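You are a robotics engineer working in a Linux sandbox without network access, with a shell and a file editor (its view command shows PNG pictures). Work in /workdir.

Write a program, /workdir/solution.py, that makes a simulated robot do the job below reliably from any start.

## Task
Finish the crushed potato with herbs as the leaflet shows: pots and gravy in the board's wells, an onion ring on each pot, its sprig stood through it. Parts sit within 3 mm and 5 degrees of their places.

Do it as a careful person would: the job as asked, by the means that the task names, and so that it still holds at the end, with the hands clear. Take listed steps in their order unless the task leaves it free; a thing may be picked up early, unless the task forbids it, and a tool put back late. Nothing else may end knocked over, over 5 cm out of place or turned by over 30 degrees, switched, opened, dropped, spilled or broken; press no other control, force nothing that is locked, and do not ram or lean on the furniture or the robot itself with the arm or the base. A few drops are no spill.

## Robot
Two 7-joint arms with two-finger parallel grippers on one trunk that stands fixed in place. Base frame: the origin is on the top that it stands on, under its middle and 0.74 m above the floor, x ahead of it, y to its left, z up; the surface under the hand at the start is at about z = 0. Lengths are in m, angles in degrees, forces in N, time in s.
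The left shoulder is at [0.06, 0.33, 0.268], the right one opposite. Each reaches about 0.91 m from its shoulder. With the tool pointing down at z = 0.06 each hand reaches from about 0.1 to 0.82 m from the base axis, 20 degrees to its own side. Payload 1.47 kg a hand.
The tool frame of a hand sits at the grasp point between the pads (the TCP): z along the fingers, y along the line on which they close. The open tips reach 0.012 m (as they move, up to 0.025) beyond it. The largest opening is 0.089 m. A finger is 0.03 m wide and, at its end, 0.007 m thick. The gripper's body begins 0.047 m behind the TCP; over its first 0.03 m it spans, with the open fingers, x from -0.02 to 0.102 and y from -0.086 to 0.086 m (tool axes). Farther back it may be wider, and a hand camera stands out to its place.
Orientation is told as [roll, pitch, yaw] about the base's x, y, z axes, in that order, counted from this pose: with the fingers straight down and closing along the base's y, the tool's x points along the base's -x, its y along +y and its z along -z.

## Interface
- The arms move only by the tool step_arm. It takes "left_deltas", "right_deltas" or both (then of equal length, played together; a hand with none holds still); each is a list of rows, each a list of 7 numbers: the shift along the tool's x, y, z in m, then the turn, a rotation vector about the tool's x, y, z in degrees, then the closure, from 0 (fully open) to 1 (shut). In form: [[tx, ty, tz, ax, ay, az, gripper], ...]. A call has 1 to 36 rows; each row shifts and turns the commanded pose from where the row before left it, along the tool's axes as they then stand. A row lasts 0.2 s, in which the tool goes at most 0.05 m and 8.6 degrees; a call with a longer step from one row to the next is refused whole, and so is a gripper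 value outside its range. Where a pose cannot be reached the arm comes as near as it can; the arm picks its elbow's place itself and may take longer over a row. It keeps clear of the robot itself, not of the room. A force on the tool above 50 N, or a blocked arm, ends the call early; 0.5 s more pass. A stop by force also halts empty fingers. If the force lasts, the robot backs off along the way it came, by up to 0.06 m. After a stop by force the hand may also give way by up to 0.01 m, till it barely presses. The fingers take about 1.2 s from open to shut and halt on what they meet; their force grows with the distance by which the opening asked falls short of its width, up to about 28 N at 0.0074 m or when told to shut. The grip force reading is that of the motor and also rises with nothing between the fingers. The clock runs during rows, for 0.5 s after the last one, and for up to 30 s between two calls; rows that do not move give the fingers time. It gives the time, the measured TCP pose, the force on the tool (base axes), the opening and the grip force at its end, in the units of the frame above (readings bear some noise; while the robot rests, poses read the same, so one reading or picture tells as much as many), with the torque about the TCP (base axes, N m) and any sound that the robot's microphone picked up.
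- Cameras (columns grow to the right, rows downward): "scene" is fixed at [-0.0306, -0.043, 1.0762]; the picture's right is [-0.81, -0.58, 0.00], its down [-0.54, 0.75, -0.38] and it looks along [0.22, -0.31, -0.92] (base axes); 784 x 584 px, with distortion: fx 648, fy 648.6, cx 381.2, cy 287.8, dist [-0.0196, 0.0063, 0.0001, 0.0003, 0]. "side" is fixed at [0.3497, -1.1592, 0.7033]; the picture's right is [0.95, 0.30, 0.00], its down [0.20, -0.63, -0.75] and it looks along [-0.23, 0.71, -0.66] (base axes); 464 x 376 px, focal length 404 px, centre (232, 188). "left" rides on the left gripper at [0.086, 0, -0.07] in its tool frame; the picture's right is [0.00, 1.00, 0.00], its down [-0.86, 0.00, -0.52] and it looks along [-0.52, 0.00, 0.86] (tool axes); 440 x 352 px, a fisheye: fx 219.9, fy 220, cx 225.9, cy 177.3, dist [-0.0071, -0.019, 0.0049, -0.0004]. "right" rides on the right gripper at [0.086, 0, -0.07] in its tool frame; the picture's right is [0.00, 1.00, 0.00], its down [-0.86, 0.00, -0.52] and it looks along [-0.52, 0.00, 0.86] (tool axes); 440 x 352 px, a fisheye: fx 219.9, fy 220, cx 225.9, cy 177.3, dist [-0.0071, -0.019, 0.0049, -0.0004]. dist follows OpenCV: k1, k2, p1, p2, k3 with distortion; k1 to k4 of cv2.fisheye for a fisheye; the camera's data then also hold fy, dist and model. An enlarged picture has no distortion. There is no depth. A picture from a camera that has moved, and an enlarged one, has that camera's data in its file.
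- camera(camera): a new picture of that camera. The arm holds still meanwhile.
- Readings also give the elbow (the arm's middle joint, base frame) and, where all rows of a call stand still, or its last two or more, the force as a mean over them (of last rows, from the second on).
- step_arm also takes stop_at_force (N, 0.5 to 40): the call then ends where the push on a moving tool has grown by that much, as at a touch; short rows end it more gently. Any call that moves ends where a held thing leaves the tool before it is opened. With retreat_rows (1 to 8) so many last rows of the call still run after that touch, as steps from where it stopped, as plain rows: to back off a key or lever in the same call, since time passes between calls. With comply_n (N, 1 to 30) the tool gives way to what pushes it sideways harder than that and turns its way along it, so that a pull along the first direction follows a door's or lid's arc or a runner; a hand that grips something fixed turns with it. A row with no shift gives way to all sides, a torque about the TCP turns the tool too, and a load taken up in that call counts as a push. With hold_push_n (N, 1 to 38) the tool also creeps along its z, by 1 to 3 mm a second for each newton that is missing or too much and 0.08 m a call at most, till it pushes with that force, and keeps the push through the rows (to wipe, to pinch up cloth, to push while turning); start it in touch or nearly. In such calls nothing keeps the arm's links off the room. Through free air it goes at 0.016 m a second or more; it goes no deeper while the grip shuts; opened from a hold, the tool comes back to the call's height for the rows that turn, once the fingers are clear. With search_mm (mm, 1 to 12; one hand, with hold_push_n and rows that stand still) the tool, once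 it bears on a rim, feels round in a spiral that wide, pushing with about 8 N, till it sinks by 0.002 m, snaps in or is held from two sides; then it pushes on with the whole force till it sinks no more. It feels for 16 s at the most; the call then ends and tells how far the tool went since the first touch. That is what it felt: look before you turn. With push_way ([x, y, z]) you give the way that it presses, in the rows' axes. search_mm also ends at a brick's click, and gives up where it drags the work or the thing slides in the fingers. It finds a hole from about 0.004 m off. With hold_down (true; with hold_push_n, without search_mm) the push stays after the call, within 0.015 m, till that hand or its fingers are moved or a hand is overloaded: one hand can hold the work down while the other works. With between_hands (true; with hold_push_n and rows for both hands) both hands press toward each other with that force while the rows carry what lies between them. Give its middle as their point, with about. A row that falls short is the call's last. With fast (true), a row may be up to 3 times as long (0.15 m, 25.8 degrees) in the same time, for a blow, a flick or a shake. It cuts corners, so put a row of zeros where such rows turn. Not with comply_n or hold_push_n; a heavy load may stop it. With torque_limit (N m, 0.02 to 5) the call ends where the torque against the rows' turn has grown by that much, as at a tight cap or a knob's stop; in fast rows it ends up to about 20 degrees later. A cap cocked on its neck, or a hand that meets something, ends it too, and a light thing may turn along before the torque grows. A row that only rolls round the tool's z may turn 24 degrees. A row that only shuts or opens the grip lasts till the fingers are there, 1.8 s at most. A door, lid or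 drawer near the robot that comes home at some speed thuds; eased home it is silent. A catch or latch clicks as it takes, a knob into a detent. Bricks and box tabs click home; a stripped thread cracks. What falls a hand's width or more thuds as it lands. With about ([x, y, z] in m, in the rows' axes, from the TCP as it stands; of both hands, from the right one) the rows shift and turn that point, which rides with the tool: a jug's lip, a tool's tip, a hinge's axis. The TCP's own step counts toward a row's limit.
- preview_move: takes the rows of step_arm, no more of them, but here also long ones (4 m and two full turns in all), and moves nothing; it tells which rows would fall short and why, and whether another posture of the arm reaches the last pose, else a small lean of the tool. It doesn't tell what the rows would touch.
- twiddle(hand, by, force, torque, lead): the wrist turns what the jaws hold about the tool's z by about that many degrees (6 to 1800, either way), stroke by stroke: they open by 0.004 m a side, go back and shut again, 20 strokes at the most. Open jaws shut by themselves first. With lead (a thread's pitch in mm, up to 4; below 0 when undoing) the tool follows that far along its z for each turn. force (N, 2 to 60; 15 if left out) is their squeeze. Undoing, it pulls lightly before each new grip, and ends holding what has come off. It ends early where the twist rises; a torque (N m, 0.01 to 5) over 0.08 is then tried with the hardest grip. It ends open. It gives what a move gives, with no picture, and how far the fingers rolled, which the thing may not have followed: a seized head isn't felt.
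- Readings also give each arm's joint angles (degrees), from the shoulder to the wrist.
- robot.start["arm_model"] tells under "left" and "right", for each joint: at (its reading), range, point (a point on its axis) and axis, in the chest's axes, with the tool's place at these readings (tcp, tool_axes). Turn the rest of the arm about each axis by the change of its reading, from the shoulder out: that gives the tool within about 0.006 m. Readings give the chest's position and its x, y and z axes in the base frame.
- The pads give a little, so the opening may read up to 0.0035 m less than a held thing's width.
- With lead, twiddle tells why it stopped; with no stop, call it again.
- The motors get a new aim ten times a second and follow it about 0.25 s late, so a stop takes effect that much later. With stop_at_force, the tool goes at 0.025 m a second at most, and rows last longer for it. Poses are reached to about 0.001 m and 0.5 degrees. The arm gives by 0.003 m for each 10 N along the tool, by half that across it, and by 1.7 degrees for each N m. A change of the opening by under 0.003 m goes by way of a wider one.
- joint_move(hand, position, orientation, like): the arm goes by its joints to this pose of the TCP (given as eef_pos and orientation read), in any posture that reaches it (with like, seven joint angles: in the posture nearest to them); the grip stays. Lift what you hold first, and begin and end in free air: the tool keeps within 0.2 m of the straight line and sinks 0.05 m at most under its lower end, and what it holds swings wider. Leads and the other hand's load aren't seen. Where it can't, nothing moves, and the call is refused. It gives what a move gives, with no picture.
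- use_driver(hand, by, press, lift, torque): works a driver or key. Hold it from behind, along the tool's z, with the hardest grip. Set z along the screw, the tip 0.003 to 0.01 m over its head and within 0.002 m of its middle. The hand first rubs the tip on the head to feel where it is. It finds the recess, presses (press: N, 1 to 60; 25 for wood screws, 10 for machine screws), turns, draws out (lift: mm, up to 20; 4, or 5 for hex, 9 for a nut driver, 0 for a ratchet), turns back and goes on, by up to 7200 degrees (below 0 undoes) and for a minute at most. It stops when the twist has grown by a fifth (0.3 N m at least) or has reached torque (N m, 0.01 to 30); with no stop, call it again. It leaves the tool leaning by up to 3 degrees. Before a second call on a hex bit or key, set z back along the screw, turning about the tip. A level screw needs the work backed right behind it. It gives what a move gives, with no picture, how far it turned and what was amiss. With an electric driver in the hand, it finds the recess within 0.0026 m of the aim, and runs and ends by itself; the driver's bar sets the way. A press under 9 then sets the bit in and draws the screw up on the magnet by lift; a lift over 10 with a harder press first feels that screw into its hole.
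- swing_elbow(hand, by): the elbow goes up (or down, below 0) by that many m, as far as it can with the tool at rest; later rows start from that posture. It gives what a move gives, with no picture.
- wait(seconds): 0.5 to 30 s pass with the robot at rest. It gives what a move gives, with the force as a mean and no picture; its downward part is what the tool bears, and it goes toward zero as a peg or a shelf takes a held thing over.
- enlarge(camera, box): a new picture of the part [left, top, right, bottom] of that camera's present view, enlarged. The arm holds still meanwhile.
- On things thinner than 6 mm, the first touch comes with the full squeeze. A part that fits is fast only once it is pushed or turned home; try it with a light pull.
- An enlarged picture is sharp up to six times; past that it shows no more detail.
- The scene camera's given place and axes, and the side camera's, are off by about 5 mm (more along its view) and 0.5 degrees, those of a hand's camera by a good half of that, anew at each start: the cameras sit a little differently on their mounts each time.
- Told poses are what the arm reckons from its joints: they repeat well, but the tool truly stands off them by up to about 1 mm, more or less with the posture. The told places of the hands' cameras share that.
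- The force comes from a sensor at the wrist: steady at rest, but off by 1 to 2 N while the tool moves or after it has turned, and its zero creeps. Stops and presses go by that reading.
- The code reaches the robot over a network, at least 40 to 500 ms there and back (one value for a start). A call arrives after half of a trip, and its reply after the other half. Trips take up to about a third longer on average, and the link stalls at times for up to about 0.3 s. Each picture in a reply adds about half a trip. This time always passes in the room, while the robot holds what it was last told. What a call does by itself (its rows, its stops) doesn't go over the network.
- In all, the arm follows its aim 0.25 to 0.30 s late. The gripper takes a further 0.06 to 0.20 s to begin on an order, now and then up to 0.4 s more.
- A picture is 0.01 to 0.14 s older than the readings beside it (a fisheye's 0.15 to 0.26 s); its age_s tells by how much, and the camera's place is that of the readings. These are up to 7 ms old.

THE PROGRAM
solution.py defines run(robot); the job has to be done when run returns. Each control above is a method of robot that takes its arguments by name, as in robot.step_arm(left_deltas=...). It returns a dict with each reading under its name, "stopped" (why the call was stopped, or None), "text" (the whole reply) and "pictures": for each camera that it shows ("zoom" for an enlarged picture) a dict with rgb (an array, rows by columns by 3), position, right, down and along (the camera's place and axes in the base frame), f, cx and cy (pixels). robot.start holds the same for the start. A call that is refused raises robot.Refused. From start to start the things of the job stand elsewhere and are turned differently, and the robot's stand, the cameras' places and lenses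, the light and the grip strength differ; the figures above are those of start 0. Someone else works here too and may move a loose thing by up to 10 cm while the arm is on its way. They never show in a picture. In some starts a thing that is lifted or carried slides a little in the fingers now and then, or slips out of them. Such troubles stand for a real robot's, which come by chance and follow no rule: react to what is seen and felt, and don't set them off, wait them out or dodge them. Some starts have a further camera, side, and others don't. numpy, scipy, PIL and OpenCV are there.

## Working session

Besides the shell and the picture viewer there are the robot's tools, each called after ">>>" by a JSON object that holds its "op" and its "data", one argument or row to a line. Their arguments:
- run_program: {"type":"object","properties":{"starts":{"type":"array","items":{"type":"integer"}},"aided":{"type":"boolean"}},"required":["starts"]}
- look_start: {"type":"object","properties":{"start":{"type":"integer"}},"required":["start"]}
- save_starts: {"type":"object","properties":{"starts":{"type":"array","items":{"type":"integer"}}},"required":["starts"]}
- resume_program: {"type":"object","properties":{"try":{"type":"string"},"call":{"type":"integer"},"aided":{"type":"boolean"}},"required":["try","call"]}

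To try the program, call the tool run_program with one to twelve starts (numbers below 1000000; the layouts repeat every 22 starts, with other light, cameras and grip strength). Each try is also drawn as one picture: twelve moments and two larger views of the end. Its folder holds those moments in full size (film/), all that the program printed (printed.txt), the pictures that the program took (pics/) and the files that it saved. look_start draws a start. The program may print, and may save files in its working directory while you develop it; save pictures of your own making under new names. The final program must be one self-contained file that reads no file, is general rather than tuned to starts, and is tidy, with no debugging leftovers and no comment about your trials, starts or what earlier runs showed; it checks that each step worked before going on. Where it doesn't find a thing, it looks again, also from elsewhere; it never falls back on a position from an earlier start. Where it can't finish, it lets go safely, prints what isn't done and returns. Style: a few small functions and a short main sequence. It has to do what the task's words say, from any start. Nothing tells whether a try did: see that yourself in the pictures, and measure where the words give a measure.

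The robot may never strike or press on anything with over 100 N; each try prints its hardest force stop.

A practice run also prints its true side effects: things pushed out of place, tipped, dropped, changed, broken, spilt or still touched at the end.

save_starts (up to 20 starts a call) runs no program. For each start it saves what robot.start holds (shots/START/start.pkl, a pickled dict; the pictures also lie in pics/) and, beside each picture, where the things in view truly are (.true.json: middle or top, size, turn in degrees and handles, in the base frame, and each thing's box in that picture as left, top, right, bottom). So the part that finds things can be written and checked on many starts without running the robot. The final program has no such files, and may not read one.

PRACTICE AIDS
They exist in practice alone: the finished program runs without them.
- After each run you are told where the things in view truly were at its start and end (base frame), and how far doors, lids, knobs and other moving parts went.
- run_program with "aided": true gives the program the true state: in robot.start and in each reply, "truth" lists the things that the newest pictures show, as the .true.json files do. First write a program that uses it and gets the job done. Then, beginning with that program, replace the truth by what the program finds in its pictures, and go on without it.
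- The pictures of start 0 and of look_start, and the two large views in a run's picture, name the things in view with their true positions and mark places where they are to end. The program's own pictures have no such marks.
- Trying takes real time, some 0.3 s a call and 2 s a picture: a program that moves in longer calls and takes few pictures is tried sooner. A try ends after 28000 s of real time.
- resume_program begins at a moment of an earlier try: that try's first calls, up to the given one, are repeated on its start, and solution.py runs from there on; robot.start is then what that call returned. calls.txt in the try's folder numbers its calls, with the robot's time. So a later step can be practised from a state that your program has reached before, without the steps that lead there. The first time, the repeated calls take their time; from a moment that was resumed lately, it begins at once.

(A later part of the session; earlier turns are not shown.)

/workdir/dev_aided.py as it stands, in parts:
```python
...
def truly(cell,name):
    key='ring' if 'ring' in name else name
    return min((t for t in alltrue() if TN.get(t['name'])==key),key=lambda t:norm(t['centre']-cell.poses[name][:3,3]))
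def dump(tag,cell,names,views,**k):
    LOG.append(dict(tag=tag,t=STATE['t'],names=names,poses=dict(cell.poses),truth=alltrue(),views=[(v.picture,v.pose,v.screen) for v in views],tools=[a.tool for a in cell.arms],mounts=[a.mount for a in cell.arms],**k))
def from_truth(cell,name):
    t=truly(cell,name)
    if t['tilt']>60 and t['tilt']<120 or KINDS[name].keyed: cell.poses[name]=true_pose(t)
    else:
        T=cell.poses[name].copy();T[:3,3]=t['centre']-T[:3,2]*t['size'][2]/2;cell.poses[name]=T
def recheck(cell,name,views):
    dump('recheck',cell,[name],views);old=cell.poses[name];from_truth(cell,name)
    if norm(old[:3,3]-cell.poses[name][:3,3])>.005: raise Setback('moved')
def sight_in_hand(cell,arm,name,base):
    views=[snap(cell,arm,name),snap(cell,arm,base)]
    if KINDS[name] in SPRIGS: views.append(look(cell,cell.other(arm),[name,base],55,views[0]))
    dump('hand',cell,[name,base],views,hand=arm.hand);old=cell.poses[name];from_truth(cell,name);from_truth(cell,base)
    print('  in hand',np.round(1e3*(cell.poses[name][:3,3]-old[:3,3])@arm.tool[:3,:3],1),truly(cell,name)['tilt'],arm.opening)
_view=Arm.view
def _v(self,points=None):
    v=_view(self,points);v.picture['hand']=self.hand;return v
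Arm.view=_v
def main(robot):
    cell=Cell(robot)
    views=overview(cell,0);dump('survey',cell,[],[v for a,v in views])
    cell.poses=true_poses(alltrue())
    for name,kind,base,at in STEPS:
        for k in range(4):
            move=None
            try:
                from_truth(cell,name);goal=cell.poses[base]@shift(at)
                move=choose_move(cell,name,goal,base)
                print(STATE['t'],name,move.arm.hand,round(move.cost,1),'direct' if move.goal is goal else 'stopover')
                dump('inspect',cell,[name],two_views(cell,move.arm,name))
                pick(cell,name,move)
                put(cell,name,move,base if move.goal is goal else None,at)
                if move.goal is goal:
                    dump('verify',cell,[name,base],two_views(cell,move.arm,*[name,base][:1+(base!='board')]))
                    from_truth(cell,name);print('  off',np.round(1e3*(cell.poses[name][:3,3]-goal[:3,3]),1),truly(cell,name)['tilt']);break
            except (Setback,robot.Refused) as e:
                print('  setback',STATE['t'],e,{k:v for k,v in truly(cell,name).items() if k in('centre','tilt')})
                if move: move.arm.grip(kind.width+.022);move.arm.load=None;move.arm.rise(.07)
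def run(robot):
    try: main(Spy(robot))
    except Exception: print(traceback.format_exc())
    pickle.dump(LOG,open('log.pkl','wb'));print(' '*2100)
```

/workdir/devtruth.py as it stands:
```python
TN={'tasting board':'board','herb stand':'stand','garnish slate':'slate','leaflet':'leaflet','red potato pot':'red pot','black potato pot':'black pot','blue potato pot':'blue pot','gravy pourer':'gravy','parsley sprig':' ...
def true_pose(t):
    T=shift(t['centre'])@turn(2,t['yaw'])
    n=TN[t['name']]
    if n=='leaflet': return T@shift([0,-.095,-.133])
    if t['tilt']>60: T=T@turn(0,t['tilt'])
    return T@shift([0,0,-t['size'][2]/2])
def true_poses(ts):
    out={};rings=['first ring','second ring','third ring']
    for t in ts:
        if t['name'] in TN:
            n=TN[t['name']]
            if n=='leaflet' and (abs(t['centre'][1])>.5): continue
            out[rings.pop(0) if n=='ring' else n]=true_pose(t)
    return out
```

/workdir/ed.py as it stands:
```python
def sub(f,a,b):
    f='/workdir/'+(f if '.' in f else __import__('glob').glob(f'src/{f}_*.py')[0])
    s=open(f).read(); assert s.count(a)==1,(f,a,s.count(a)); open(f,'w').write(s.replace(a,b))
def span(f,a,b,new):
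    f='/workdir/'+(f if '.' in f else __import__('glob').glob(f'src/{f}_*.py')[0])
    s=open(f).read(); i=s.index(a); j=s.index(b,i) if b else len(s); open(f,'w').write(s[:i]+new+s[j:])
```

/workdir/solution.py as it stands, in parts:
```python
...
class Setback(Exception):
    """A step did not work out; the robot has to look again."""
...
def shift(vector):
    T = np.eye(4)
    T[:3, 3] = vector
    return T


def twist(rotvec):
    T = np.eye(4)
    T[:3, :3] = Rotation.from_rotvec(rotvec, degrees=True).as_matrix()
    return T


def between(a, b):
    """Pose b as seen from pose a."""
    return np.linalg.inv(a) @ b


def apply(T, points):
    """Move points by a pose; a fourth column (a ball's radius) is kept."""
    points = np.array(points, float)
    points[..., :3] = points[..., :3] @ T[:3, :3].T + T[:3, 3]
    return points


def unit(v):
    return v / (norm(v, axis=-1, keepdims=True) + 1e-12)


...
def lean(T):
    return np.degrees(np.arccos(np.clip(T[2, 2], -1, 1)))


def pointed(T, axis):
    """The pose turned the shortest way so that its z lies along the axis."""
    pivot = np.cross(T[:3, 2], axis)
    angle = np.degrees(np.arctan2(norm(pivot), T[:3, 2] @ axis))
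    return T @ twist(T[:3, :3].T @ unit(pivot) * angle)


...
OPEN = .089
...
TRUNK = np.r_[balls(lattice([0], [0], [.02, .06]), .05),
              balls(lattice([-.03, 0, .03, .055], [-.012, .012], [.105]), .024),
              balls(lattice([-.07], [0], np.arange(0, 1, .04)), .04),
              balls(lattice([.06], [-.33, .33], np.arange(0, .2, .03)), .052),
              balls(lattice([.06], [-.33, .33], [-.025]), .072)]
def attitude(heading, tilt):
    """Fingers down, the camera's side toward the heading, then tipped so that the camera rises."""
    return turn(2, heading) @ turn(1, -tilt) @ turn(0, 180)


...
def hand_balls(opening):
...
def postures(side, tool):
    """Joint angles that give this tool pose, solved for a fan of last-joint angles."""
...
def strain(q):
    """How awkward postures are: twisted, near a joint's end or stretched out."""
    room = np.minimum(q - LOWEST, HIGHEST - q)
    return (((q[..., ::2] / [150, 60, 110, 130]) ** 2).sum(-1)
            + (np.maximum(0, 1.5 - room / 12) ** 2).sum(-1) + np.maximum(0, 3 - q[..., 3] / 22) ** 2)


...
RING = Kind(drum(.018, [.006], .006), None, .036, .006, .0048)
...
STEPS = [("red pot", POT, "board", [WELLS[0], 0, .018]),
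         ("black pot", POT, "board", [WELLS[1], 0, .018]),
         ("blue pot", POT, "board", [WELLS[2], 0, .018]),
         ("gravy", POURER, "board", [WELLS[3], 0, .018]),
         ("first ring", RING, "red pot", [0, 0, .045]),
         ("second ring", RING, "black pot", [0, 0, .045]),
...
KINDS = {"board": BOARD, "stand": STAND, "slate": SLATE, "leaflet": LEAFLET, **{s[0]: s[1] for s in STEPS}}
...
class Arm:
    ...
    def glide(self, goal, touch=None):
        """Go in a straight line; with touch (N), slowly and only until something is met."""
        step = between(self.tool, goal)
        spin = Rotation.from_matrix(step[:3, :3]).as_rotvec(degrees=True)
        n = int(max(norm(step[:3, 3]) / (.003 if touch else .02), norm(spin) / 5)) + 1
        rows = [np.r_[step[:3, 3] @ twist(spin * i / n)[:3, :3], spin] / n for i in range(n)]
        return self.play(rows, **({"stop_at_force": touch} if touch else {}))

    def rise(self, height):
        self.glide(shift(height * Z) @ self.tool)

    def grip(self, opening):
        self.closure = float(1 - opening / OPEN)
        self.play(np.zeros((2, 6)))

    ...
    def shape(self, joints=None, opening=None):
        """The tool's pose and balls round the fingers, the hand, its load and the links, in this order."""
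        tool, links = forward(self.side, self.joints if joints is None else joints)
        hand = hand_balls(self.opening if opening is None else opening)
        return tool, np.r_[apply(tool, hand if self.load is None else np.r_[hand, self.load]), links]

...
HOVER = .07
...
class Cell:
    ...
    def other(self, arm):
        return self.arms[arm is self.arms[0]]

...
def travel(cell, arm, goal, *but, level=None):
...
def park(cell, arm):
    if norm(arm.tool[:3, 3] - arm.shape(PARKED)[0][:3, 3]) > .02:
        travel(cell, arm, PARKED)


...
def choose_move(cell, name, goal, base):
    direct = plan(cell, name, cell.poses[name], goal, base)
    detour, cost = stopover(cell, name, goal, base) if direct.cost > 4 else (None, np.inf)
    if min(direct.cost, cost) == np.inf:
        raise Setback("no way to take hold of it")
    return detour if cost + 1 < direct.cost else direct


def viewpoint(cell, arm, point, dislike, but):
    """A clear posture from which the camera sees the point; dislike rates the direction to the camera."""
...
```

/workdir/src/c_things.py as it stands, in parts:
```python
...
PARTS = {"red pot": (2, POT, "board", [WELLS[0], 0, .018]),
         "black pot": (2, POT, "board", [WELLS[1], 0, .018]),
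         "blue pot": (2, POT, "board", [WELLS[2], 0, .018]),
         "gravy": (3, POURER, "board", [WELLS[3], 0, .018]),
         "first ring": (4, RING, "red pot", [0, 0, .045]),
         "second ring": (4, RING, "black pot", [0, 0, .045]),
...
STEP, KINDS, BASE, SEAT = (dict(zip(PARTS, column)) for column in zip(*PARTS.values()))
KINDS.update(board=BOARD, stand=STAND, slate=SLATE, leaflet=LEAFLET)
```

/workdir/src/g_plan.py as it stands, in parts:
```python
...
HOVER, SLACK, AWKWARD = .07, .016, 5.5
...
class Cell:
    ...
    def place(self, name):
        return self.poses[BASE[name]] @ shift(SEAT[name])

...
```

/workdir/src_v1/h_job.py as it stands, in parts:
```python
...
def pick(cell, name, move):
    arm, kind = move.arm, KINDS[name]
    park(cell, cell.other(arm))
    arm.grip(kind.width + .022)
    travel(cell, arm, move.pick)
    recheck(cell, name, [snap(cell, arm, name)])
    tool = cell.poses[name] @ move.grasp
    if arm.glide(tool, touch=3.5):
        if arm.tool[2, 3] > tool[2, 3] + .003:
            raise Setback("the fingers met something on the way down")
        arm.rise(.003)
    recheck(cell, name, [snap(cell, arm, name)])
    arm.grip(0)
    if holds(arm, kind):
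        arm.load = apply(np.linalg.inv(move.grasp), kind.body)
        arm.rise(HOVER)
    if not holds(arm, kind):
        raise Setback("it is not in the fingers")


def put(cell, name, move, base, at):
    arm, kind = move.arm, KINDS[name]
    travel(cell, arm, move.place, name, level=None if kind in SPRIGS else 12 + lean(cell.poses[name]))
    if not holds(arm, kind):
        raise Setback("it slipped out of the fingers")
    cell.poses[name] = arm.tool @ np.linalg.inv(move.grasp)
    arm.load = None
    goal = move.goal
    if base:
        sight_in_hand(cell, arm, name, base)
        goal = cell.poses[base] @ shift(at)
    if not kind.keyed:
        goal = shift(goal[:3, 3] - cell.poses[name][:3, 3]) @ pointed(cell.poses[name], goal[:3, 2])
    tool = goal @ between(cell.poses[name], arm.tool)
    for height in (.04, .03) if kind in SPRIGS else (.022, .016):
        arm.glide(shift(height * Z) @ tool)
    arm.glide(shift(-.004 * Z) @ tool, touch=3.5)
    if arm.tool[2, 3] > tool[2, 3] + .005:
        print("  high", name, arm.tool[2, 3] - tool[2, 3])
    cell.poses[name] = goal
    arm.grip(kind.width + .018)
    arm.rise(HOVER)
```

```bash
cd /workdir && cat > src/h_look.py <<'EOF'
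# ---------------------------------------------------------------- looking

def snap(cell, arm, *names, round_seat=None):
    """An enlarged view of these things, or of a part's seat, from where the arm stands."""
    bodies = [apply(cell.poses[n], KINDS[n].body) for n in names]
    if round_seat:
        bodies.append(apply(cell.place(round_seat), [[0, 0, .012, .04]]))
    bodies = np.vstack(bodies)
    view = arm.view(np.vstack([bodies[:, :3] + bodies[:, 3:] * d for d in np.r_[np.eye(3), -np.eye(3)]]))
    view.screen = np.vstack([apply(a.tool, hand_balls(a.opening)[:-4]) for a in cell.arms])
    return view


def go_to_see(cell, arm, name, slant, before=None):
    """Bring the camera to a slant above a thing, and well to the side of an earlier view."""
    kind, pose = KINDS[name], cell.poses[name]
    point = apply(pose, (.035 if kind in SPRIGS else kind.hold) * Z)

    def dislike(direction):
        cost = ((np.degrees(np.arccos(direction[2])) - slant) / 12) ** 2
        if before:
            a, b = (unit(np.cross(pose[:3, 2], d)) for d in (direction, before.eye - point))
            cost += 5 * (a @ b) ** 4
        return cost

    travel(cell, arm, viewpoint(cell, arm, point, dislike, [name, BASE[name], *RINGS]))


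def two_views(cell, arm, name, round_seat=None, before=None):
    slant = 52 if KINDS[name] in SPRIGS and lean(cell.poses[name]) < 35 else 26
    views = [before]
    for _ in range(2):
        go_to_see(cell, arm, name, slant, views[-1])
        views.append(snap(cell, arm, name, round_seat=round_seat))
    return views[1:]


def overview(cell, offset):
    """Wide views of the whole top, each arm going over its own half."""
    views = []
    for arm in cell.arms:
        park(cell, cell.other(arm))
        arm.grip(OPEN)
        for x, y, heading in [(.22, .66, 60), (.34, .45, 0), (.34, .2, 0), (.25, .04, -45)]:
            tool = shift([x + offset, arm.side * (y + offset), .29]) @ attitude(arm.side * heading, 10)
            q = postures(arm.side, tool)
            travel(cell, arm, q[strain(q).argmin()])
            views.append((arm, arm.view()))
            views[-1][1].screen = np.r_[TRUNK, arm.shape()[1], cell.other(arm).shape()[1]]
    return views


EOF
rm src/h_job.py; cat > src/i_job.py <<'EOF'
# ---------------------------------------------------------------- handling

def holds(arm, kind):
    return arm.closure == 1 and abs(arm.opening - kind.width) < .007


def pick(cell, name, move):
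    arm, kind = move.arm, KINDS[name]
    park(cell, cell.other(arm))
    arm.grip(kind.width + SLACK)
    travel(cell, arm, move.pick)
    recheck(cell, name, [snap(cell, arm, name)])
    tool = cell.poses[name] @ move.grasp
    arm.glide(shift(.85 * HOVER * Z) @ tool)
    if arm.glide(tool, touch=3.5):
        if arm.tool[2, 3] > tool[2, 3] + .003:
            raise Setback("the fingers met something on the way down")
        arm.rise(.002)
    recheck(cell, name, [snap(cell, arm, name)])
    arm.grip(0)
    if holds(arm, kind):
        arm.load = apply(np.linalg.inv(move.grasp), kind.body)
        arm.rise(HOVER)
    if not holds(arm, kind):
        raise Setback("it is not in the fingers")


def carry(cell, name, move, posture):
    arm, kind = move.arm, KINDS[name]
    park(cell, cell.other(arm))
    travel(cell, arm, posture, name, level=None if kind in SPRIGS else 12 + lean(cell.poses[name]))
    if not holds(arm, kind):
        raise Setback("it slipped out of the fingers")
    cell.poses[name] = arm.tool @ np.linalg.inv(move.grasp)


def lower(cell, arm, name, goal):
    """Let the held part down to the goal till it touches; tell whether it went all the way."""
    kind, pose = KINDS[name], cell.poses[name]
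    if not kind.keyed:
        goal = shift(goal[:3, 3] - pose[:3, 3]) @ pointed(pose, goal[:3, 2])
    grasp = between(pose, arm.tool)
    for height in (.055, .042) if kind in SPRIGS else (.03, .018):
        arm.glide(shift(height * Z) @ goal @ grasp)
    arm.glide(shift(-.005 * Z) @ goal @ grasp, touch=3.5)
    if not holds(arm, kind):
        raise Setback("it slipped out of the fingers")
    cell.poses[name] = arm.tool @ np.linalg.inv(grasp)
    return cell.poses[name][2, 3] < goal[2, 3] + .005


def lean_on_rim(arm, tip):
    """Rest a stem against the side of its hole, so that it cannot topple across it when let go."""
    tool, way = shift(.0015 * Z - tip) @ arm.tool, unit(arm.tool[:3, 1] * [1, 1, 0])
    arm.glide(shift(tip - .002 * way) @ tool)
    arm.glide(shift(tip + .0013 * way) @ twist(2 * np.cross(Z, way)) @ tool)


def put(cell, name, move):
    arm = move.arm
    for _ in range(3):
        carry(cell, name, move, move.place)
        if move.final:
            sight_in_hand(cell, arm, name)
        if lower(cell, arm, name, cell.place(name) if move.final else move.goal):
            break
        arm.glide(arm.shape(move.place)[0])
    else:
        raise Setback("it does not go down into its place")
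    if move.final and KINDS[name] in SPRIGS:
        lean_on_rim(arm, cell.poses[name][:3, 3])
    release(arm)


def release(arm):
    arm.grip(min(OPEN, arm.opening + SLACK))
    arm.load = None
    arm.rise(HOVER)


def next_move(cell, names):
    """The first of these parts that is easy to place, or else the least awkward."""
    moves = {}
    for name in names:
        moves[name] = choose_move(cell, name, direct=True)
        if moves[name].cost < AWKWARD:
            break
    return min(moves.items(), key=lambda item: item[1].cost)


EOF
python - <<'EOF'
from ed import *
sub('c','KINDS.update(board','RINGS = [name for name in PARTS if KINDS[name] is RING]\nKINDS.update(board')
span('dev_aided.py','def sight_in_hand','_view=Arm.view','''def sight_in_hand(cell,arm,name):
    base=BASE[name]
    views=[snap(cell,arm,name),snap(cell,arm,round_seat=name)]
    if KINDS[name] in SPRIGS:
        try: views+=two_views(cell,cell.other(arm),name,name,views[0])
        except Setback as e: print('  no watcher',e)
    dump('hand',cell,[name,base],views,hand=arm.hand);old=cell.poses[name];from_truth(cell,name);from_truth(cell,base)
    print('  in hand',np.round(1e3*(cell.poses[name][:3,3]-old[:3,3])@arm.tool[:3,:3],1),truly(cell,name)['tilt'],arm.opening)
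''')
span('dev_aided.py','    for name,kind,base,at in STEPS','def run(','''    todo=list(PARTS);fails=[]
    while todo:
        name,move=next_move(cell,[n for n in todo if STEP[n]==STEP[todo[0]]]);kind=KINDS[name]
        arm=move.arm or cell.arms[int(cell.poses[name][1,3]<0)]
        try:
            from_truth(cell,name);park(cell,cell.other(arm))
            dump('inspect',cell,[name],two_views(cell,arm,name));from_truth(cell,name)
            move=choose_move(cell,name)
            if move.cost==np.inf: raise Setback('no way')
            arm=move.arm
            print(STATE['t'],name,move.arm.hand,round(move.cost,1),'direct' if move.final else 'stopover',round(180-lean(move.grasp)))
            pick(cell,name,move)
            put(cell,name,move)
            if move.final:
                park(cell,cell.other(arm))
                dump('verify',cell,[name,BASE[name]],two_views(cell,arm,name,name))
                from_truth(cell,name);from_truth(cell,BASE[name]);print('  off',np.round(1e3*(cell.poses[name][:3,3]-cell.place(name)[:3,3]),1),truly(cell,name)['tilt']);todo.remove(name)
        except Setback as e:
            print('  setback',STATE['t'],name,e,arm.opening)
            release(arm)
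            dump('resurvey',cell,[name],[v for a,v in overview(cell,0)]);print('   ',truly(cell,name))
            fails.append(name)
            if fails.count(name)>2: todo.remove(name)
''')
sub('dev_aided.py',"tools=[a.tool for a in cell.arms],","tools=[a.tool for a in cell.arms],openings=[a.opening for a in cell.arms],")
sub('dev_aided.py',"v.picture['hand']=self.hand;","v.picture['hand']=self.hand;v.picture['tool']=self.tool;v.picture['opening']=self.opening;")
EOF
cat src/*.py devtruth.py dev_aided.py > solution.py; python -c "import solution"
```

```text
(no output)
```

>>> {"op": "run_program", "data": {
  "starts": [10,13,9,7],
  "aided": true
}}

```text
start 10: the program ran to its end; ended at 821 s after 514 calls; force stops 0; side effects: none; picture: runs/011_start10/film.png
truly, at the start (base frame, m): tasting board middle [0.331, 0.106, 0.015], turned 91.0 degrees; red potato pot middle [0.305, 0.478, 0.023], turned -125.0 degrees; onion ring middle [0.097, -0.032, 0.006], turned -140.0 degrees; parsley sprig middle [0.398, -0.332, 0.017], turned 34.0 degrees; black potato pot middle [0.459, 0.377, 0.023], turned 0.0 degrees; onion ring middle [0.154, -0.351, 0.006], turned -104.0 degrees; purple basil sprig middle [0.153, 0.084, 0.016], turned 8.0 degrees; blue potato pot middle [0.248, 0.353, 0.023], turned 118.0 degrees; onion ring middle [0.252, -0.177, 0.012], turned 94.0 degrees; rosemary sprig middle [0.358, -0.143, 0.058], turned -90.0 degrees; gravy pourer middle [0.072, 0.215, 0.03], turned 134.0 degrees; leaflet middle [0.542, 0.056, 0.133], turned -99.0 degrees; herb stand middle [0.357, -0.2, 0.014], turned -90.0 degrees; garnish slate middle [0.265, -0.204, 0.003], turned -87.0 degrees
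truly, at the end (base frame, m): tasting board middle [0.331, 0.106, 0.015], turned 91.0 degrees; red potato pot middle [0.334, -0.017, 0.041], turned 150.0 degrees; onion ring middle [0.334, -0.017, 0.069], turned -150.0 degrees; parsley sprig middle [0.334, -0.02, 0.079], turned 166.0 degrees; black potato pot middle [0.332, 0.071, 0.041], turned -44.0 degrees; onion ring middle [0.154, -0.351, 0.006], turned -104.0 degrees; purple basil sprig middle [0.082, 0.05, 0.027], turned -178.0 degrees; blue potato pot middle [0.328, 0.161, 0.041], turned 76.0 degrees; onion ring middle [0.329, 0.16, 0.069], turned 136.0 degrees; rosemary sprig middle [0.332, 0.157, 0.089], turned -64.0 degrees; gravy pourer middle [0.329, 0.246, 0.048], turned 91.0 degrees; garnish slate middle [0.265, -0.204, 0.003], turned -87.0 degrees; herb stand middle [0.357, -0.2, 0.014], turned -90.0 degrees; leaflet middle [0.564, 0.042, 0.133], turned -93.0 degrees; post sleeve middle [0.402, 0.898, 0.101], turned -90.0 degrees
.4 rosemary left 0.3 direct 0
  posture differs [ 94. -19. -23. 162.  -2.  -9.  -9.] [ 91. -19. -24. 162. -19.  -9.   4.]
  in hand [ 0.4  0.5 -0.4] 2 0.0224
  off [ 4.  -4.1 -1. ] 7
  setback 782.8 basil no clear way for the left arm 0.0381
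    {'name': 'purple basil sprig', 'centre': [0.082, 0.05, 0.027], 'size': [0.033, 0.032, 0.086], 'yaw': -178.0, 'tilt': 119, 'foot_top_z': [-0.012, 0.066]}

start 13: the program ran to its end; ended at 791 s after 486 calls; force stops 0; side effects: none; picture: runs/011_start13/film.png
truly, at the start (base frame, m): tasting board middle [0.309, 0.063, 0.015], turned -98.0 degrees; red potato pot middle [0.275, 0.461, 0.023], turned 1.0 degrees; onion ring middle [0.259, -0.413, 0.006], turned -103.0 degrees; parsley sprig middle [0.501, -0.157, 0.017], turned 92.0 degrees; black potato pot middle [0.163, 0.16, 0.023], turned 174.0 degrees; onion ring middle [0.07, -0.077, 0.006], turned 113.0 degrees; purple basil sprig middle [0.416, -0.379, 0.016], turned 126.0 degrees; blue potato pot middle [0.401, 0.493, 0.023], turned 19.0 degrees; onion ring middle [0.172, -0.324, 0.006], turned 108.0 degrees; rosemary sprig middle [0.35, -0.184, 0.058], turned -88.0 degrees; gravy pourer middle [0.363, 0.381, 0.03], turned -147.0 degrees; leaflet middle [0.579, 0.11, 0.133], turned -93.0 degrees; herb stand middle [0.352, -0.241, 0.014], turned -88.0 degrees; garnish slate middle [0.252, -0.247, 0.003], turned -90.0 degrees
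truly, at the end (base frame, m): tasting board middle [0.309, 0.063, 0.015], turned -98.0 degrees; red potato pot middle [0.327, 0.187, 0.041], turned -53.0 degrees; onion ring middle [0.326, 0.188, 0.069], turned -22.0 degrees; parsley sprig middle [0.501, -0.154, 0.027], turned -149.0 degrees; black potato pot middle [0.313, 0.097, 0.041], turned 155.0 degrees; onion ring middle [0.313, 0.097, 0.069], turned 154.0 degrees; purple basil sprig middle [0.312, 0.093, 0.081], turned 172.0 degrees; blue potato pot middle [0.301, 0.007, 0.041], turned -53.0 degrees; onion ring middle [0.3, 0.006, 0.069], turned 158.0 degrees; rosemary sprig middle [0.305, 0.004, 0.089], turned -67.0 degrees; gravy pourer middle [0.29, -0.076, 0.048], turned -98.0 degrees; garnish slate middle [0.252, -0.247, 0.003], turned -90.0 degrees; herb stand middle [0.352, -0.241, 0.014], turned -87.0 degrees; leaflet middle [0.579, 0.11, 0.133], turned -93.0 degrees; post sleeve middle [0.402, 0.848, 0.101], turned -90.0 degrees; steel cross middle [0.274, 0.975, 0.009], turned -82.0 degrees
y sprig', 'centre': [0.501, -0.154, 0.027], 'size': [0.035, 0.033, 0.082], 'yaw': -149.0, 'tilt': 120, 'foot_top_z': [-0.008, 0.062]}
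739.9 parsley right 14.7 stopover 150
  setback 756.4 parsley the fingers met something on the way down 0.0506
    {'name': 'parsley sprig', 'centre': [0.501, -0.154, 0.027], 'size': [0.035, 0.033, 0.082], 'yaw': -149.0, 'tilt': 120, 'foot_top_z': [-0.008, 0.062]}

start 9: the program ran to its end; ended at 818 s after 520 calls; force stops 0; side effects: none; picture: runs/011_start9/film.png
truly, at the start (base frame, m): tasting board middle [0.31, 0.105, 0.015], turned -94.0 degrees; red potato pot middle [0.156, 0.409, 0.023], turned -151.0 degrees; onion ring middle [0.075, -0.167, 0.006], turned -153.0 degrees; parsley sprig middle [0.12, 0.1, 0.017], turned 159.0 degrees; black potato pot middle [0.254, 0.393, 0.023], turned -26.0 degrees; onion ring middle [0.173, -0.029, 0.006], turned -36.0 degrees; purple basil sprig middle [0.307, -0.172, 0.016], turned 16.0 degrees; blue potato pot middle [0.352, 0.425, 0.023], turned -128.0 degrees; onion ring middle [0.451, -0.028, 0.006], turned 164.0 degrees; rosemary sprig middle [0.382, -0.188, 0.058], turned -93.0 degrees; gravy pourer middle [0.229, 0.544, 0.03], turned -48.0 degrees; leaflet middle [0.603, 0.04, 0.133], turned -85.0 degrees; herb stand middle [0.378, -0.245, 0.014], turned -93.0 degrees; post sleeve middle [0.402, 0.898, 0.101], turned -90.0 degrees; garnish slate middle [0.252, -0.197, 0.003], turned -90.0 degrees; steel cross middle [0.274, 1.025, 0.009], turned -82.0 degrees
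truly, at the end (base frame, m): tasting board middle [0.31, 0.105, 0.015], turned -94.0 degrees; red potato pot middle [0.318, 0.229, 0.041], turned 132.0 degrees; onion ring middle [0.323, 0.23, 0.069], turned 164.0 degrees; parsley sprig middle [0.419, 0.3, 0.027], turned -48.0 degrees; black potato pot middle [0.313, 0.14, 0.041], turned -64.0 degrees; onion ring middle [0.314, 0.14, 0.069], turned -3.0 degrees; purple basil sprig middle [0.311, 0.137, 0.081], turned -38.0 degrees; blue potato pot middle [0.306, 0.049, 0.041], turned 161.0 degrees; onion ring middle [0.306, 0.049, 0.069], turned 162.0 degrees; rosemary sprig middle [0.311, 0.048, 0.089], turned -68.0 degrees; gravy pourer middle [0.3, -0.034, 0.048], turned -94.0 degrees; leaflet middle [0.603, 0.04, 0.133], turned -85.0 degrees; sea salt box middle [0.127, -0.685, 0.009], turned -84.0 degrees; gravy stock box middle [0.227, -0.675, 0.009], turned -84.0 degrees; garnish slate middle [0.252, -0.197, 0.003], turned -90.0 degrees; herb stand middle [0.377, -0.245, 0.014], turned -93.0 degrees
2.492,  14.596, 156.306, -71.22 , -29.175,   1.65 ])}
  setback 648.6 basil it found no way there; nothing moved 0.0333
    {'name': 'purple basil sprig', 'centre': [0.456, 0.06, 0.016], 'size': [0.033, 0.032, 0.086], 'yaw': 131.0, 'tilt': 90, 'foot_top_z': [-0.005, 0.036]}
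698.7 basil left 6.4 stopover 97
759.9 basil left 2.1 direct 45
  in hand [ 2.7 -0.  -2. ] 3 0.032
  off [-1.9 -3.1 -0.5] 5

start 7: the program ran to its end; ended at 646 s after 410 calls; force stops 0; side effects: none; picture: runs/011_start7/film.png
truly, at the start (base frame, m): tasting board middle [0.282, 0.17, 0.015], turned -90.0 degrees; red potato pot middle [0.195, 0.596, 0.023], turned -69.0 degrees; onion ring middle [0.171, 0.106, 0.006], turned -96.0 degrees; parsley sprig middle [0.381, -0.303, 0.017], turned -124.0 degrees; black potato pot middle [0.44, 0.363, 0.023], turned -153.0 degrees; onion ring middle [0.132, 0.016, 0.006], turned 177.0 degrees; purple basil sprig middle [0.415, -0.055, 0.016], turned -131.0 degrees; blue potato pot middle [0.153, 0.197, 0.023], turned -74.0 degrees; onion ring middle [0.135, -0.238, 0.011], turned -38.0 degrees; rosemary sprig middle [0.346, -0.084, 0.058], turned -87.0 degrees; gravy pourer middle [0.243, 0.484, 0.03], turned 98.0 degrees; leaflet middle [0.599, 0.134, 0.133], turned -92.0 degrees; herb stand middle [0.348, -0.141, 0.014], turned -87.0 degrees
truly, at the end (base frame, m): tasting board middle [0.282, 0.17, 0.015], turned -90.0 degrees; red potato pot middle [0.281, 0.294, 0.041], turned -121.0 degrees; onion ring middle [0.282, 0.296, 0.069], turned -60.0 degrees; parsley sprig middle [0.279, 0.293, 0.079], turned -105.0 degrees; black potato pot middle [0.281, 0.205, 0.041], turned 105.0 degrees; onion ring middle [0.28, 0.206, 0.069], turned -164.0 degrees; purple basil sprig middle [0.28, 0.203, 0.081], turned -104.0 degrees; blue potato pot middle [0.283, 0.115, 0.041], turned -46.0 degrees; onion ring middle [0.284, 0.115, 0.069], turned -42.0 degrees; rosemary sprig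 middle [0.282, 0.111, 0.089], turned -79.0 degrees; gravy pourer middle [0.283, 0.03, 0.048], turned -90.0 degrees; leaflet middle [0.599, 0.134, 0.133], turned -92.0 degrees; sea salt box middle [0.127, -0.635, 0.009], turned -84.0 degrees; herb stand middle [0.347, -0.141, 0.014], turned -87.0 degrees; gravy stock box middle [0.227, -0.625, 0.009], turned -84.0 degrees; garnish slate middle [0.209, -0.173, 0.003], turned -118.0 degrees
t 3.8 direct 30
  in hand [ 0.2 -0.6 -0.6] 17 0.0381
  off [ 2.  -1.1 -0.5] 0
458.4 parsley left 2.6 direct 68
  in hand [-0.4  0.1 -1.1] 1 0.0348
  off [-1.6 -1.  -0.5] 4
527.9 rosemary left 0.4 direct 0
  no watcher no clear way for the right arm
  in hand [-0.8  0.1  1.9] 1 0.0225
  off [-1.1 -4.2 -1. ] 7
583.8 basil left 3.8 direct 68
  in hand [0.9 0.2 0.6] 0 0.0327
  off [-0.9 -2.1 -0.5] 3
```

```bash
cd /workdir; for r in runs/011_*; do echo $r; cut -c1-200 $r/printed.txt | sed 's/  */ /g' | awk '/^[0-9]/{printf "\n"} {printf "%s |", $0}'; echo; done
```

```text
runs/011_start10

42.4 red pot left 0.4 direct 10 | in hand [ 1.6 -0.1 1. ] 0 0.054 | off [-0.2 1. 0.5] 0 |
80.0 black pot left 0.4 direct 10 | in hand [-0.4 0.1 2.8] 0 0.0559 | off [ 0.4 -0. 0.5] 0 |
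115.8 blue pot left 0.7 direct 20 | setback 119.7 blue pot moved 0.0716 | {'name': 'blue potato pot', 'centre': [0.216, 0.281, 0.023], 'size': [0.056, 0.056, 0.045], 'yaw': 119.0, 'tilt': 0, 'foot_top_z': [0.0, 0.045]} |
163.8 blue pot right 1.0 direct 10 | in hand [0.4 0. 1.5] 0 0.0543 | off [-0.1 -1. 0.5] 0 |
226.9 gravy left 2.8 direct 30 | in hand [-0.6 -0.6 -0.3] 0 0.0443 | off [0.4 0. 0.5] 0 |
261.8 first ring left 2.6 direct 20 | in hand [-0.4 0.4 -0.4] 0 0.0351 | posture differs [ 27. -2. 26. 129. 1. 53. 72.] [ 45. -2. 8. 128. 0. 53. 73.] | off [ 1.1 -0. -0.5] 0 |
311.6 second ring right 4.4 direct 30 |REFUSED joint_move it found no way there; nothing moved {'hand': 'right', 'position': array([ 0.155, -0.351, 0.1 ]), 'orientation': array([ -0., -30., 166.]), 'like': array([-14.158, -40.436, 0.92 | setback 316.6 second ring it found no way there; nothing moved 0.0521 | {'name': 'onion ring', 'centre': [0.154, -0.351, 0.006], 'size': [0.037, 0.035, 0.012], 'yaw': -104.0, 'tilt': 0, 'foot_top_z': [0.0, 0.012]} |
359.6 second ring right 5.3 direct 30 |REFUSED joint_move it found no way there; nothing moved {'hand': 'right', 'position': array([ 0.155, -0.351, 0.1 ]), 'orientation': array([ 0., -30., -164.]), 'like': array([ 31.891, -48.517, -33 | setback 364.4 second ring it found no way there; nothing moved 0.0521 | {'name': 'onion ring', 'centre': [0.154, -0.351, 0.006], 'size': [0.037, 0.035, 0.012], 'yaw': -104.0, 'tilt': 0, 'foot_top_z': [0.0, 0.012]} |
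416.6 third ring left 0.4 direct 0 | in hand [ 0. 0.2 -0.7] 1 0.0365 | off [ 1. -0.1 -0.5] 0 |
461.6 second ring right 5.5 direct 30 |REFUSED joint_move it found no way there; nothing moved {'hand': 'right', 'position': array([ 0.155, -0.352, 0.1 ]), 'orientation': array([ 0., -30., 136.]), 'like': array([-55.646, -47.766, 30.17 | setback 466.5 second ring it found no way there; nothing moved 0.0521 | {'name': 'onion ring', 'centre': [0.154, -0.351, 0.006], 'size': [0.037, 0.035, 0.012], 'yaw': -104.0, 'tilt': 0, 'foot_top_z': [0.0, 0.012]} |
506.7 basil right 2.4 direct 38 |REFUSED joint_move it found no way there; nothing moved {'hand': 'right', 'position': array([0.325, 0.049, 0.147]), 'orientation': array([ 18.596, 27.914, -93.421]), 'like': array([ 62.416, -5.892,  | setback 527.4 basil it found no way there; nothing moved 0.0332 | {'name': 'purple basil sprig', 'centre': [0.082, 0.05, 0.027], 'size': [0.033, 0.032, 0.086], 'yaw': -178.0, 'tilt': 119, 'foot_top_z': [-0.012, 0.066]} |
569.9 basil right 7.3 stopover 105 | setback 590.6 basil no clear way for the right arm 0.0489 | {'name': 'purple basil sprig', 'centre': [0.082, 0.05, 0.027], 'size': [0.033, 0.032, 0.086], 'yaw': -178.0, 'tilt': 119, 'foot_top_z': [-0.012, 0.066]} |
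636.1 parsley right 3.1 direct 60 | in hand [-0.4 0.5 1.2] 1 0.0348 | off [ 0.1 -2.8 -0.5] 5 |
719.4 rosemary left 0.3 direct 0 | posture differs [ 94. -19. -23. 162. -2. -9. -9.] [ 91. -19. -24. 162. -19. -9. 4.] | in hand [ 0.4 0.5 -0.4] 2 0.0224 | off [ 4. -4.1 -1. ] 7 | setback 782.8 basil no clear way for the left arm 0.0381 | {'name': 'purple basil sprig', 'centre': [0.082, 0.05, 0.027], 'size': [0.033, 0.032, 0.086], 'yaw': -178.0, 'tilt': 119, 'foot_top_z': [-0.012, 0.066]} |  |
runs/011_start13

41.5 red pot left 0.4 direct 10 | in hand [ 0.5 -0.3 0.7] 0 0.056 | off [0.6 0.2 0.5] 0 |
94.7 black pot right 0.6 direct 0 | in hand [ 0.4 -0.6 0.2] 0 0.056 | off [1.1 0.3 0.5] 0 |
139.3 blue pot left 0.4 direct 0 | in hand [-0.4 -1.2 0. ] 0 0.056 | off [-0.3 -1.5 0.5] 0 |
174.6 gravy left 1.0 direct 10 | in hand [ 0.3 -0.2 1.3] 0 0.0448 | off [ 0.5 -0.4 0.5] 0 | posture differs [ 16. -0. 7. 118. -1. 62. -45.] [ 31. -0. -9. 118. -1. 62. -44.] |
222.0 first ring right 1.2 direct 10 | in hand [-1.9 1.1 -0.4] 1 0.0352 | off [-1. 1. -0.5] 0 |
276.4 second ring left 1.6 direct 10 | in hand [-0.5 -0.1 0.6] 0 0.0365 | off [ 0. 0. -0.5] 0 |
321.9 third ring right 3.8 direct 30 | in hand [-0.3 0.8 -0.4] 1 0.0352 | off [-1. -1. -0.5] 0 |
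359.2 basil right 2.2 direct 60 | in hand [ 0.7 1.7 -0.7] 1 0.0326 |REFUSED joint_move it found no way there; nothing moved {'hand': 'right', 'position': array([ 0.259, -0.001, 0.175]), 'orientation': array([ -4.709, 59.946, -116.792]), 'like': array([-25.76 , -8 | setback 408.1 basil it found no way there; nothing moved 0.0483 | {'name': 'purple basil sprig', 'centre': [0.317, 0.096, 0.081], 'size': [0.033, 0.032, 0.086], 'yaw': 156.0, 'tilt': 5, 'foot_top_z': [0.037, 0.125]} |
456.6 basil left 0.3 direct 0 | in hand [ 0.4 0.7 -1. ] 4 0.0326 | off [-0.9 -4.2 -0.5] 7 | posture differs [ 1. -3. 15. 116. 7. 80. 21.] [ 16. -3. 0. 116. 7. 80. 21.] |
526.5 rosemary right 0.3 direct 0 | in hand [0.6 0.2 2.1] 1 0.023 | off [ 3.8 -3.2 -1. ] 7 |
591.0 parsley right 11.8 stopover 142 |REFUSED joint_move it found no way there; nothing moved {'hand': 'right', 'position': array([ 0.427, -0.231, 0.107]), 'orientation': array([ -4.109, 11.756, -134.154]), 'like': array([ 8.359, -9 | setback 616.8 parsley it found no way there; nothing moved 0.0336 | {'name': 'parsley sprig', 'centre': [0.506, -0.159, 0.027], 'size': [0.035, 0.033, 0.082], 'yaw': -151.0, 'tilt': 120, 'foot_top_z': [-0.008, 0.062]} |
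660.6 parsley right 11.5 stopover 128 | setback 695.9 parsley it is not in the fingers 0.0 | {'name': 'parsley sprig', 'centre': [0.501, -0.154, 0.027], 'size': [0.035, 0.033, 0.082], 'yaw': -149.0, 'tilt': 120, 'foot_top_z': [-0.008, 0.062]} |
739.9 parsley right 14.7 stopover 150 | setback 756.4 parsley the fingers met something on the way down 0.0506 | {'name': 'parsley sprig', 'centre': [0.501, -0.154, 0.027], 'size': [0.035, 0.033, 0.082], 'yaw': -149.0, 'tilt': 120, 'foot_top_z': [-0.008, 0.062]} |  |
runs/011_start7

45.1 red pot left 0.7 direct 10 | STOP 60.0 stopped in row 4 (left hand): the held thing left the tool; the commanded pose is now the measured one | setback 60.0 red pot it is not in the fingers 0.0 | {'name': 'red potato pot', 'centre': [0.19, 0.6, 0.023], 'size': [0.056, 0.056, 0.045], 'yaw': -70.0, 'tilt': 0, 'foot_top_z': [0.0, 0.045]} |
100.0 red pot left 0.7 direct 10 | in hand [-0.6 0.3 1. ] 0 0.0561 | off [ 0. -0. 0.5] 0 |
138.8 black pot left 0.4 direct 10 | in hand [-0.6 0.6 1.3] 0 0.0561 | off [ 0. -0.1 0.5] 0 |
172.2 blue pot left 1.3 direct 30 | in hand [-1. 0.4 -0.6] 0 0.0561 | off [ 1. -0.1 0.5] 0 |
206.9 gravy left 0.9 direct 10 | in hand [-0. -0.5 -1.3] 0 0.0444 | off [1. 0. 0.5] 0 |
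260.0 first ring right 0.9 direct 0 | in hand [-1.1 0.1 -0.8] 0 0.036 | off [ 0.1 0.9 -0.5] 0 |
317.5 second ring left 1.3 direct 10 | setback 320.0 second ring no clear way for the left arm 0.0519 | {'name': 'onion ring', 'centre': [0.132, 0.016, 0.006], 'size': [0.037, 0.035, 0.012], 'yaw': 177.0, 'tilt': 0, 'foot_top_z': [0.0, 0.012]} |
363.1 second ring right 1.3 direct 10 | in hand [-0.3 0.4 0.2] 0 0.036 | off [-1. -0.1 -0.5] 0 |
403.7 third ring right 3.8 direct 30 | in hand [ 0.2 -0.6 -0.6] 17 0.0381 | off [ 2. -1.1 -0.5] 0 |
458.4 parsley left 2.6 direct 68 | in hand [-0.4 0.1 -1.1] 1 0.0348 | off [-1.6 -1. -0.5] 4 |
527.9 rosemary left 0.4 direct 0 | no watcher no clear way for the right arm | in hand [-0.8 0.1 1.9] 1 0.0225 | off [-1.1 -4.2 -1. ] 7 |
583.8 basil left 3.8 direct 68 | in hand [0.9 0.2 0.6] 0 0.0327 | off [-0.9 -2.1 -0.5] 3 |  |
runs/011_start9

39.5 red pot left 1.6 direct 30 | in hand [-1.2 -0.3 1.4] 0 0.056 | off [ 1.3 -0.5 0.5] 0 |
70.5 black pot left 0.7 direct 20 | in hand [ 1. -0.4 1.3] 0 0.0541 | off [-0.4 0.1 0.5] 0 |
103.1 blue pot left 0.4 direct 10 | in hand [ 1.1 -0.9 1.1] 0 0.056 | off [-0. -0.3 0.5] 0 |
140.1 gravy left 0.7 direct 10 | in hand [ 0.9 -0.3 0.8] 0 0.0445 | off [-0.2 0.7 0.5] 0 |
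176.6 first ring left 1.6 direct 10 | in hand [-1.6 -0.6 -0.6] 0 0.0349 | off [ 0. -0.8 -0.5] 0 |
215.0 second ring left 0.5 direct 0 | in hand [-0.3 0.2 -0.8] 0 0.0355 | off [ 1.1 1. -0.5] 0 |
247.1 third ring left 0.4 direct 0 | in hand [ 0.1 -0.1 -0.2] 0 0.0355 | off [ 0.2 -0.2 -0.5] 0 |
302.4 parsley right 4.1 direct 60 |REFUSED joint_move it found no way there; nothing moved {'hand': 'right', 'position': array([0.314, 0.213, 0.175]), 'orientation': array([ -0.264, 60.374, -109.68 ]), 'like': array([ 49.822, 21.43 | setback 320.9 parsley it found no way there; nothing moved 0.0333 | SOUND 322.6 thud | {'name': 'parsley sprig', 'centre': [0.202, 0.058, 0.027], 'size': [0.035, 0.033, 0.082], 'yaw': 170.0, 'tilt': 120, 'foot_top_z': [-0.014, 0.068]} |
364.8 parsley right 3.2 direct 60 | in hand [ 0.2 -2.9 0.3] 32 0.0333 | in hand [ 0.9 -3.6 -1. ] 34 0.0326 | in hand [ 0.5 -3.3 -1.9] 39 0.0326 | setback 446.9 parsley it does not go down into its place 0.0323 | SOUND 448.3 thud | {'name': 'parsley sprig', 'centre': [0.418, 0.302, 0.027], 'size': [0.035, 0.033, 0.082], 'yaw': -41.0, 'tilt': 120, 'foot_top_z': [-0.014, 0.068]} |
496.5 parsley left 0.3 direct 0 | setback 509.0 parsley it is not in the fingers 0.0 | {'name': 'parsley sprig', 'centre': [0.419, 0.3, 0.027], 'size': [0.035, 0.033, 0.082], 'yaw': -48.0, 'tilt': 120, 'foot_top_z': [-0.014, 0.068]} |
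549.5 rosemary right 0.4 direct 10 | posture differs [-20. -91. 19. 139. 50. 125. 111.] [ 17. -78. 21. 143. 37. 99. 135.] | posture differs [-18. -99. 22. 148. 53. 123. 111.] [ 11. -87. 25. 151. 44. 102. 129.] | no watcher no clear way for the left arm | in hand [-1.2 -0.8 1.2] 1 0.0221 | off [ 5.5 -1.4 -1. ] 7 |
627.2 basil left 4.6 direct 68 |REFUSED joint_move it found no way there; nothing moved {'hand': 'left', 'position': array([0.446, 0.14 , 0.154]), 'orientation': array([-29.298, 34.348, 92.132]), 'like': array([-12.382, -2.492,  | setback 648.6 basil it found no way there; nothing moved 0.0333 | {'name': 'purple basil sprig', 'centre': [0.456, 0.06, 0.016], 'size': [0.033, 0.032, 0.086], 'yaw': 131.0, 'tilt': 90, 'foot_top_z': [-0.005, 0.036]} |
698.7 basil left 6.4 stopover 97 |
759.9 basil left 2.1 direct 45 | in hand [ 2.7 -0. -2. ] 3 0.032 | off [-1.9 -3.1 -0.5] 5 |  |
```

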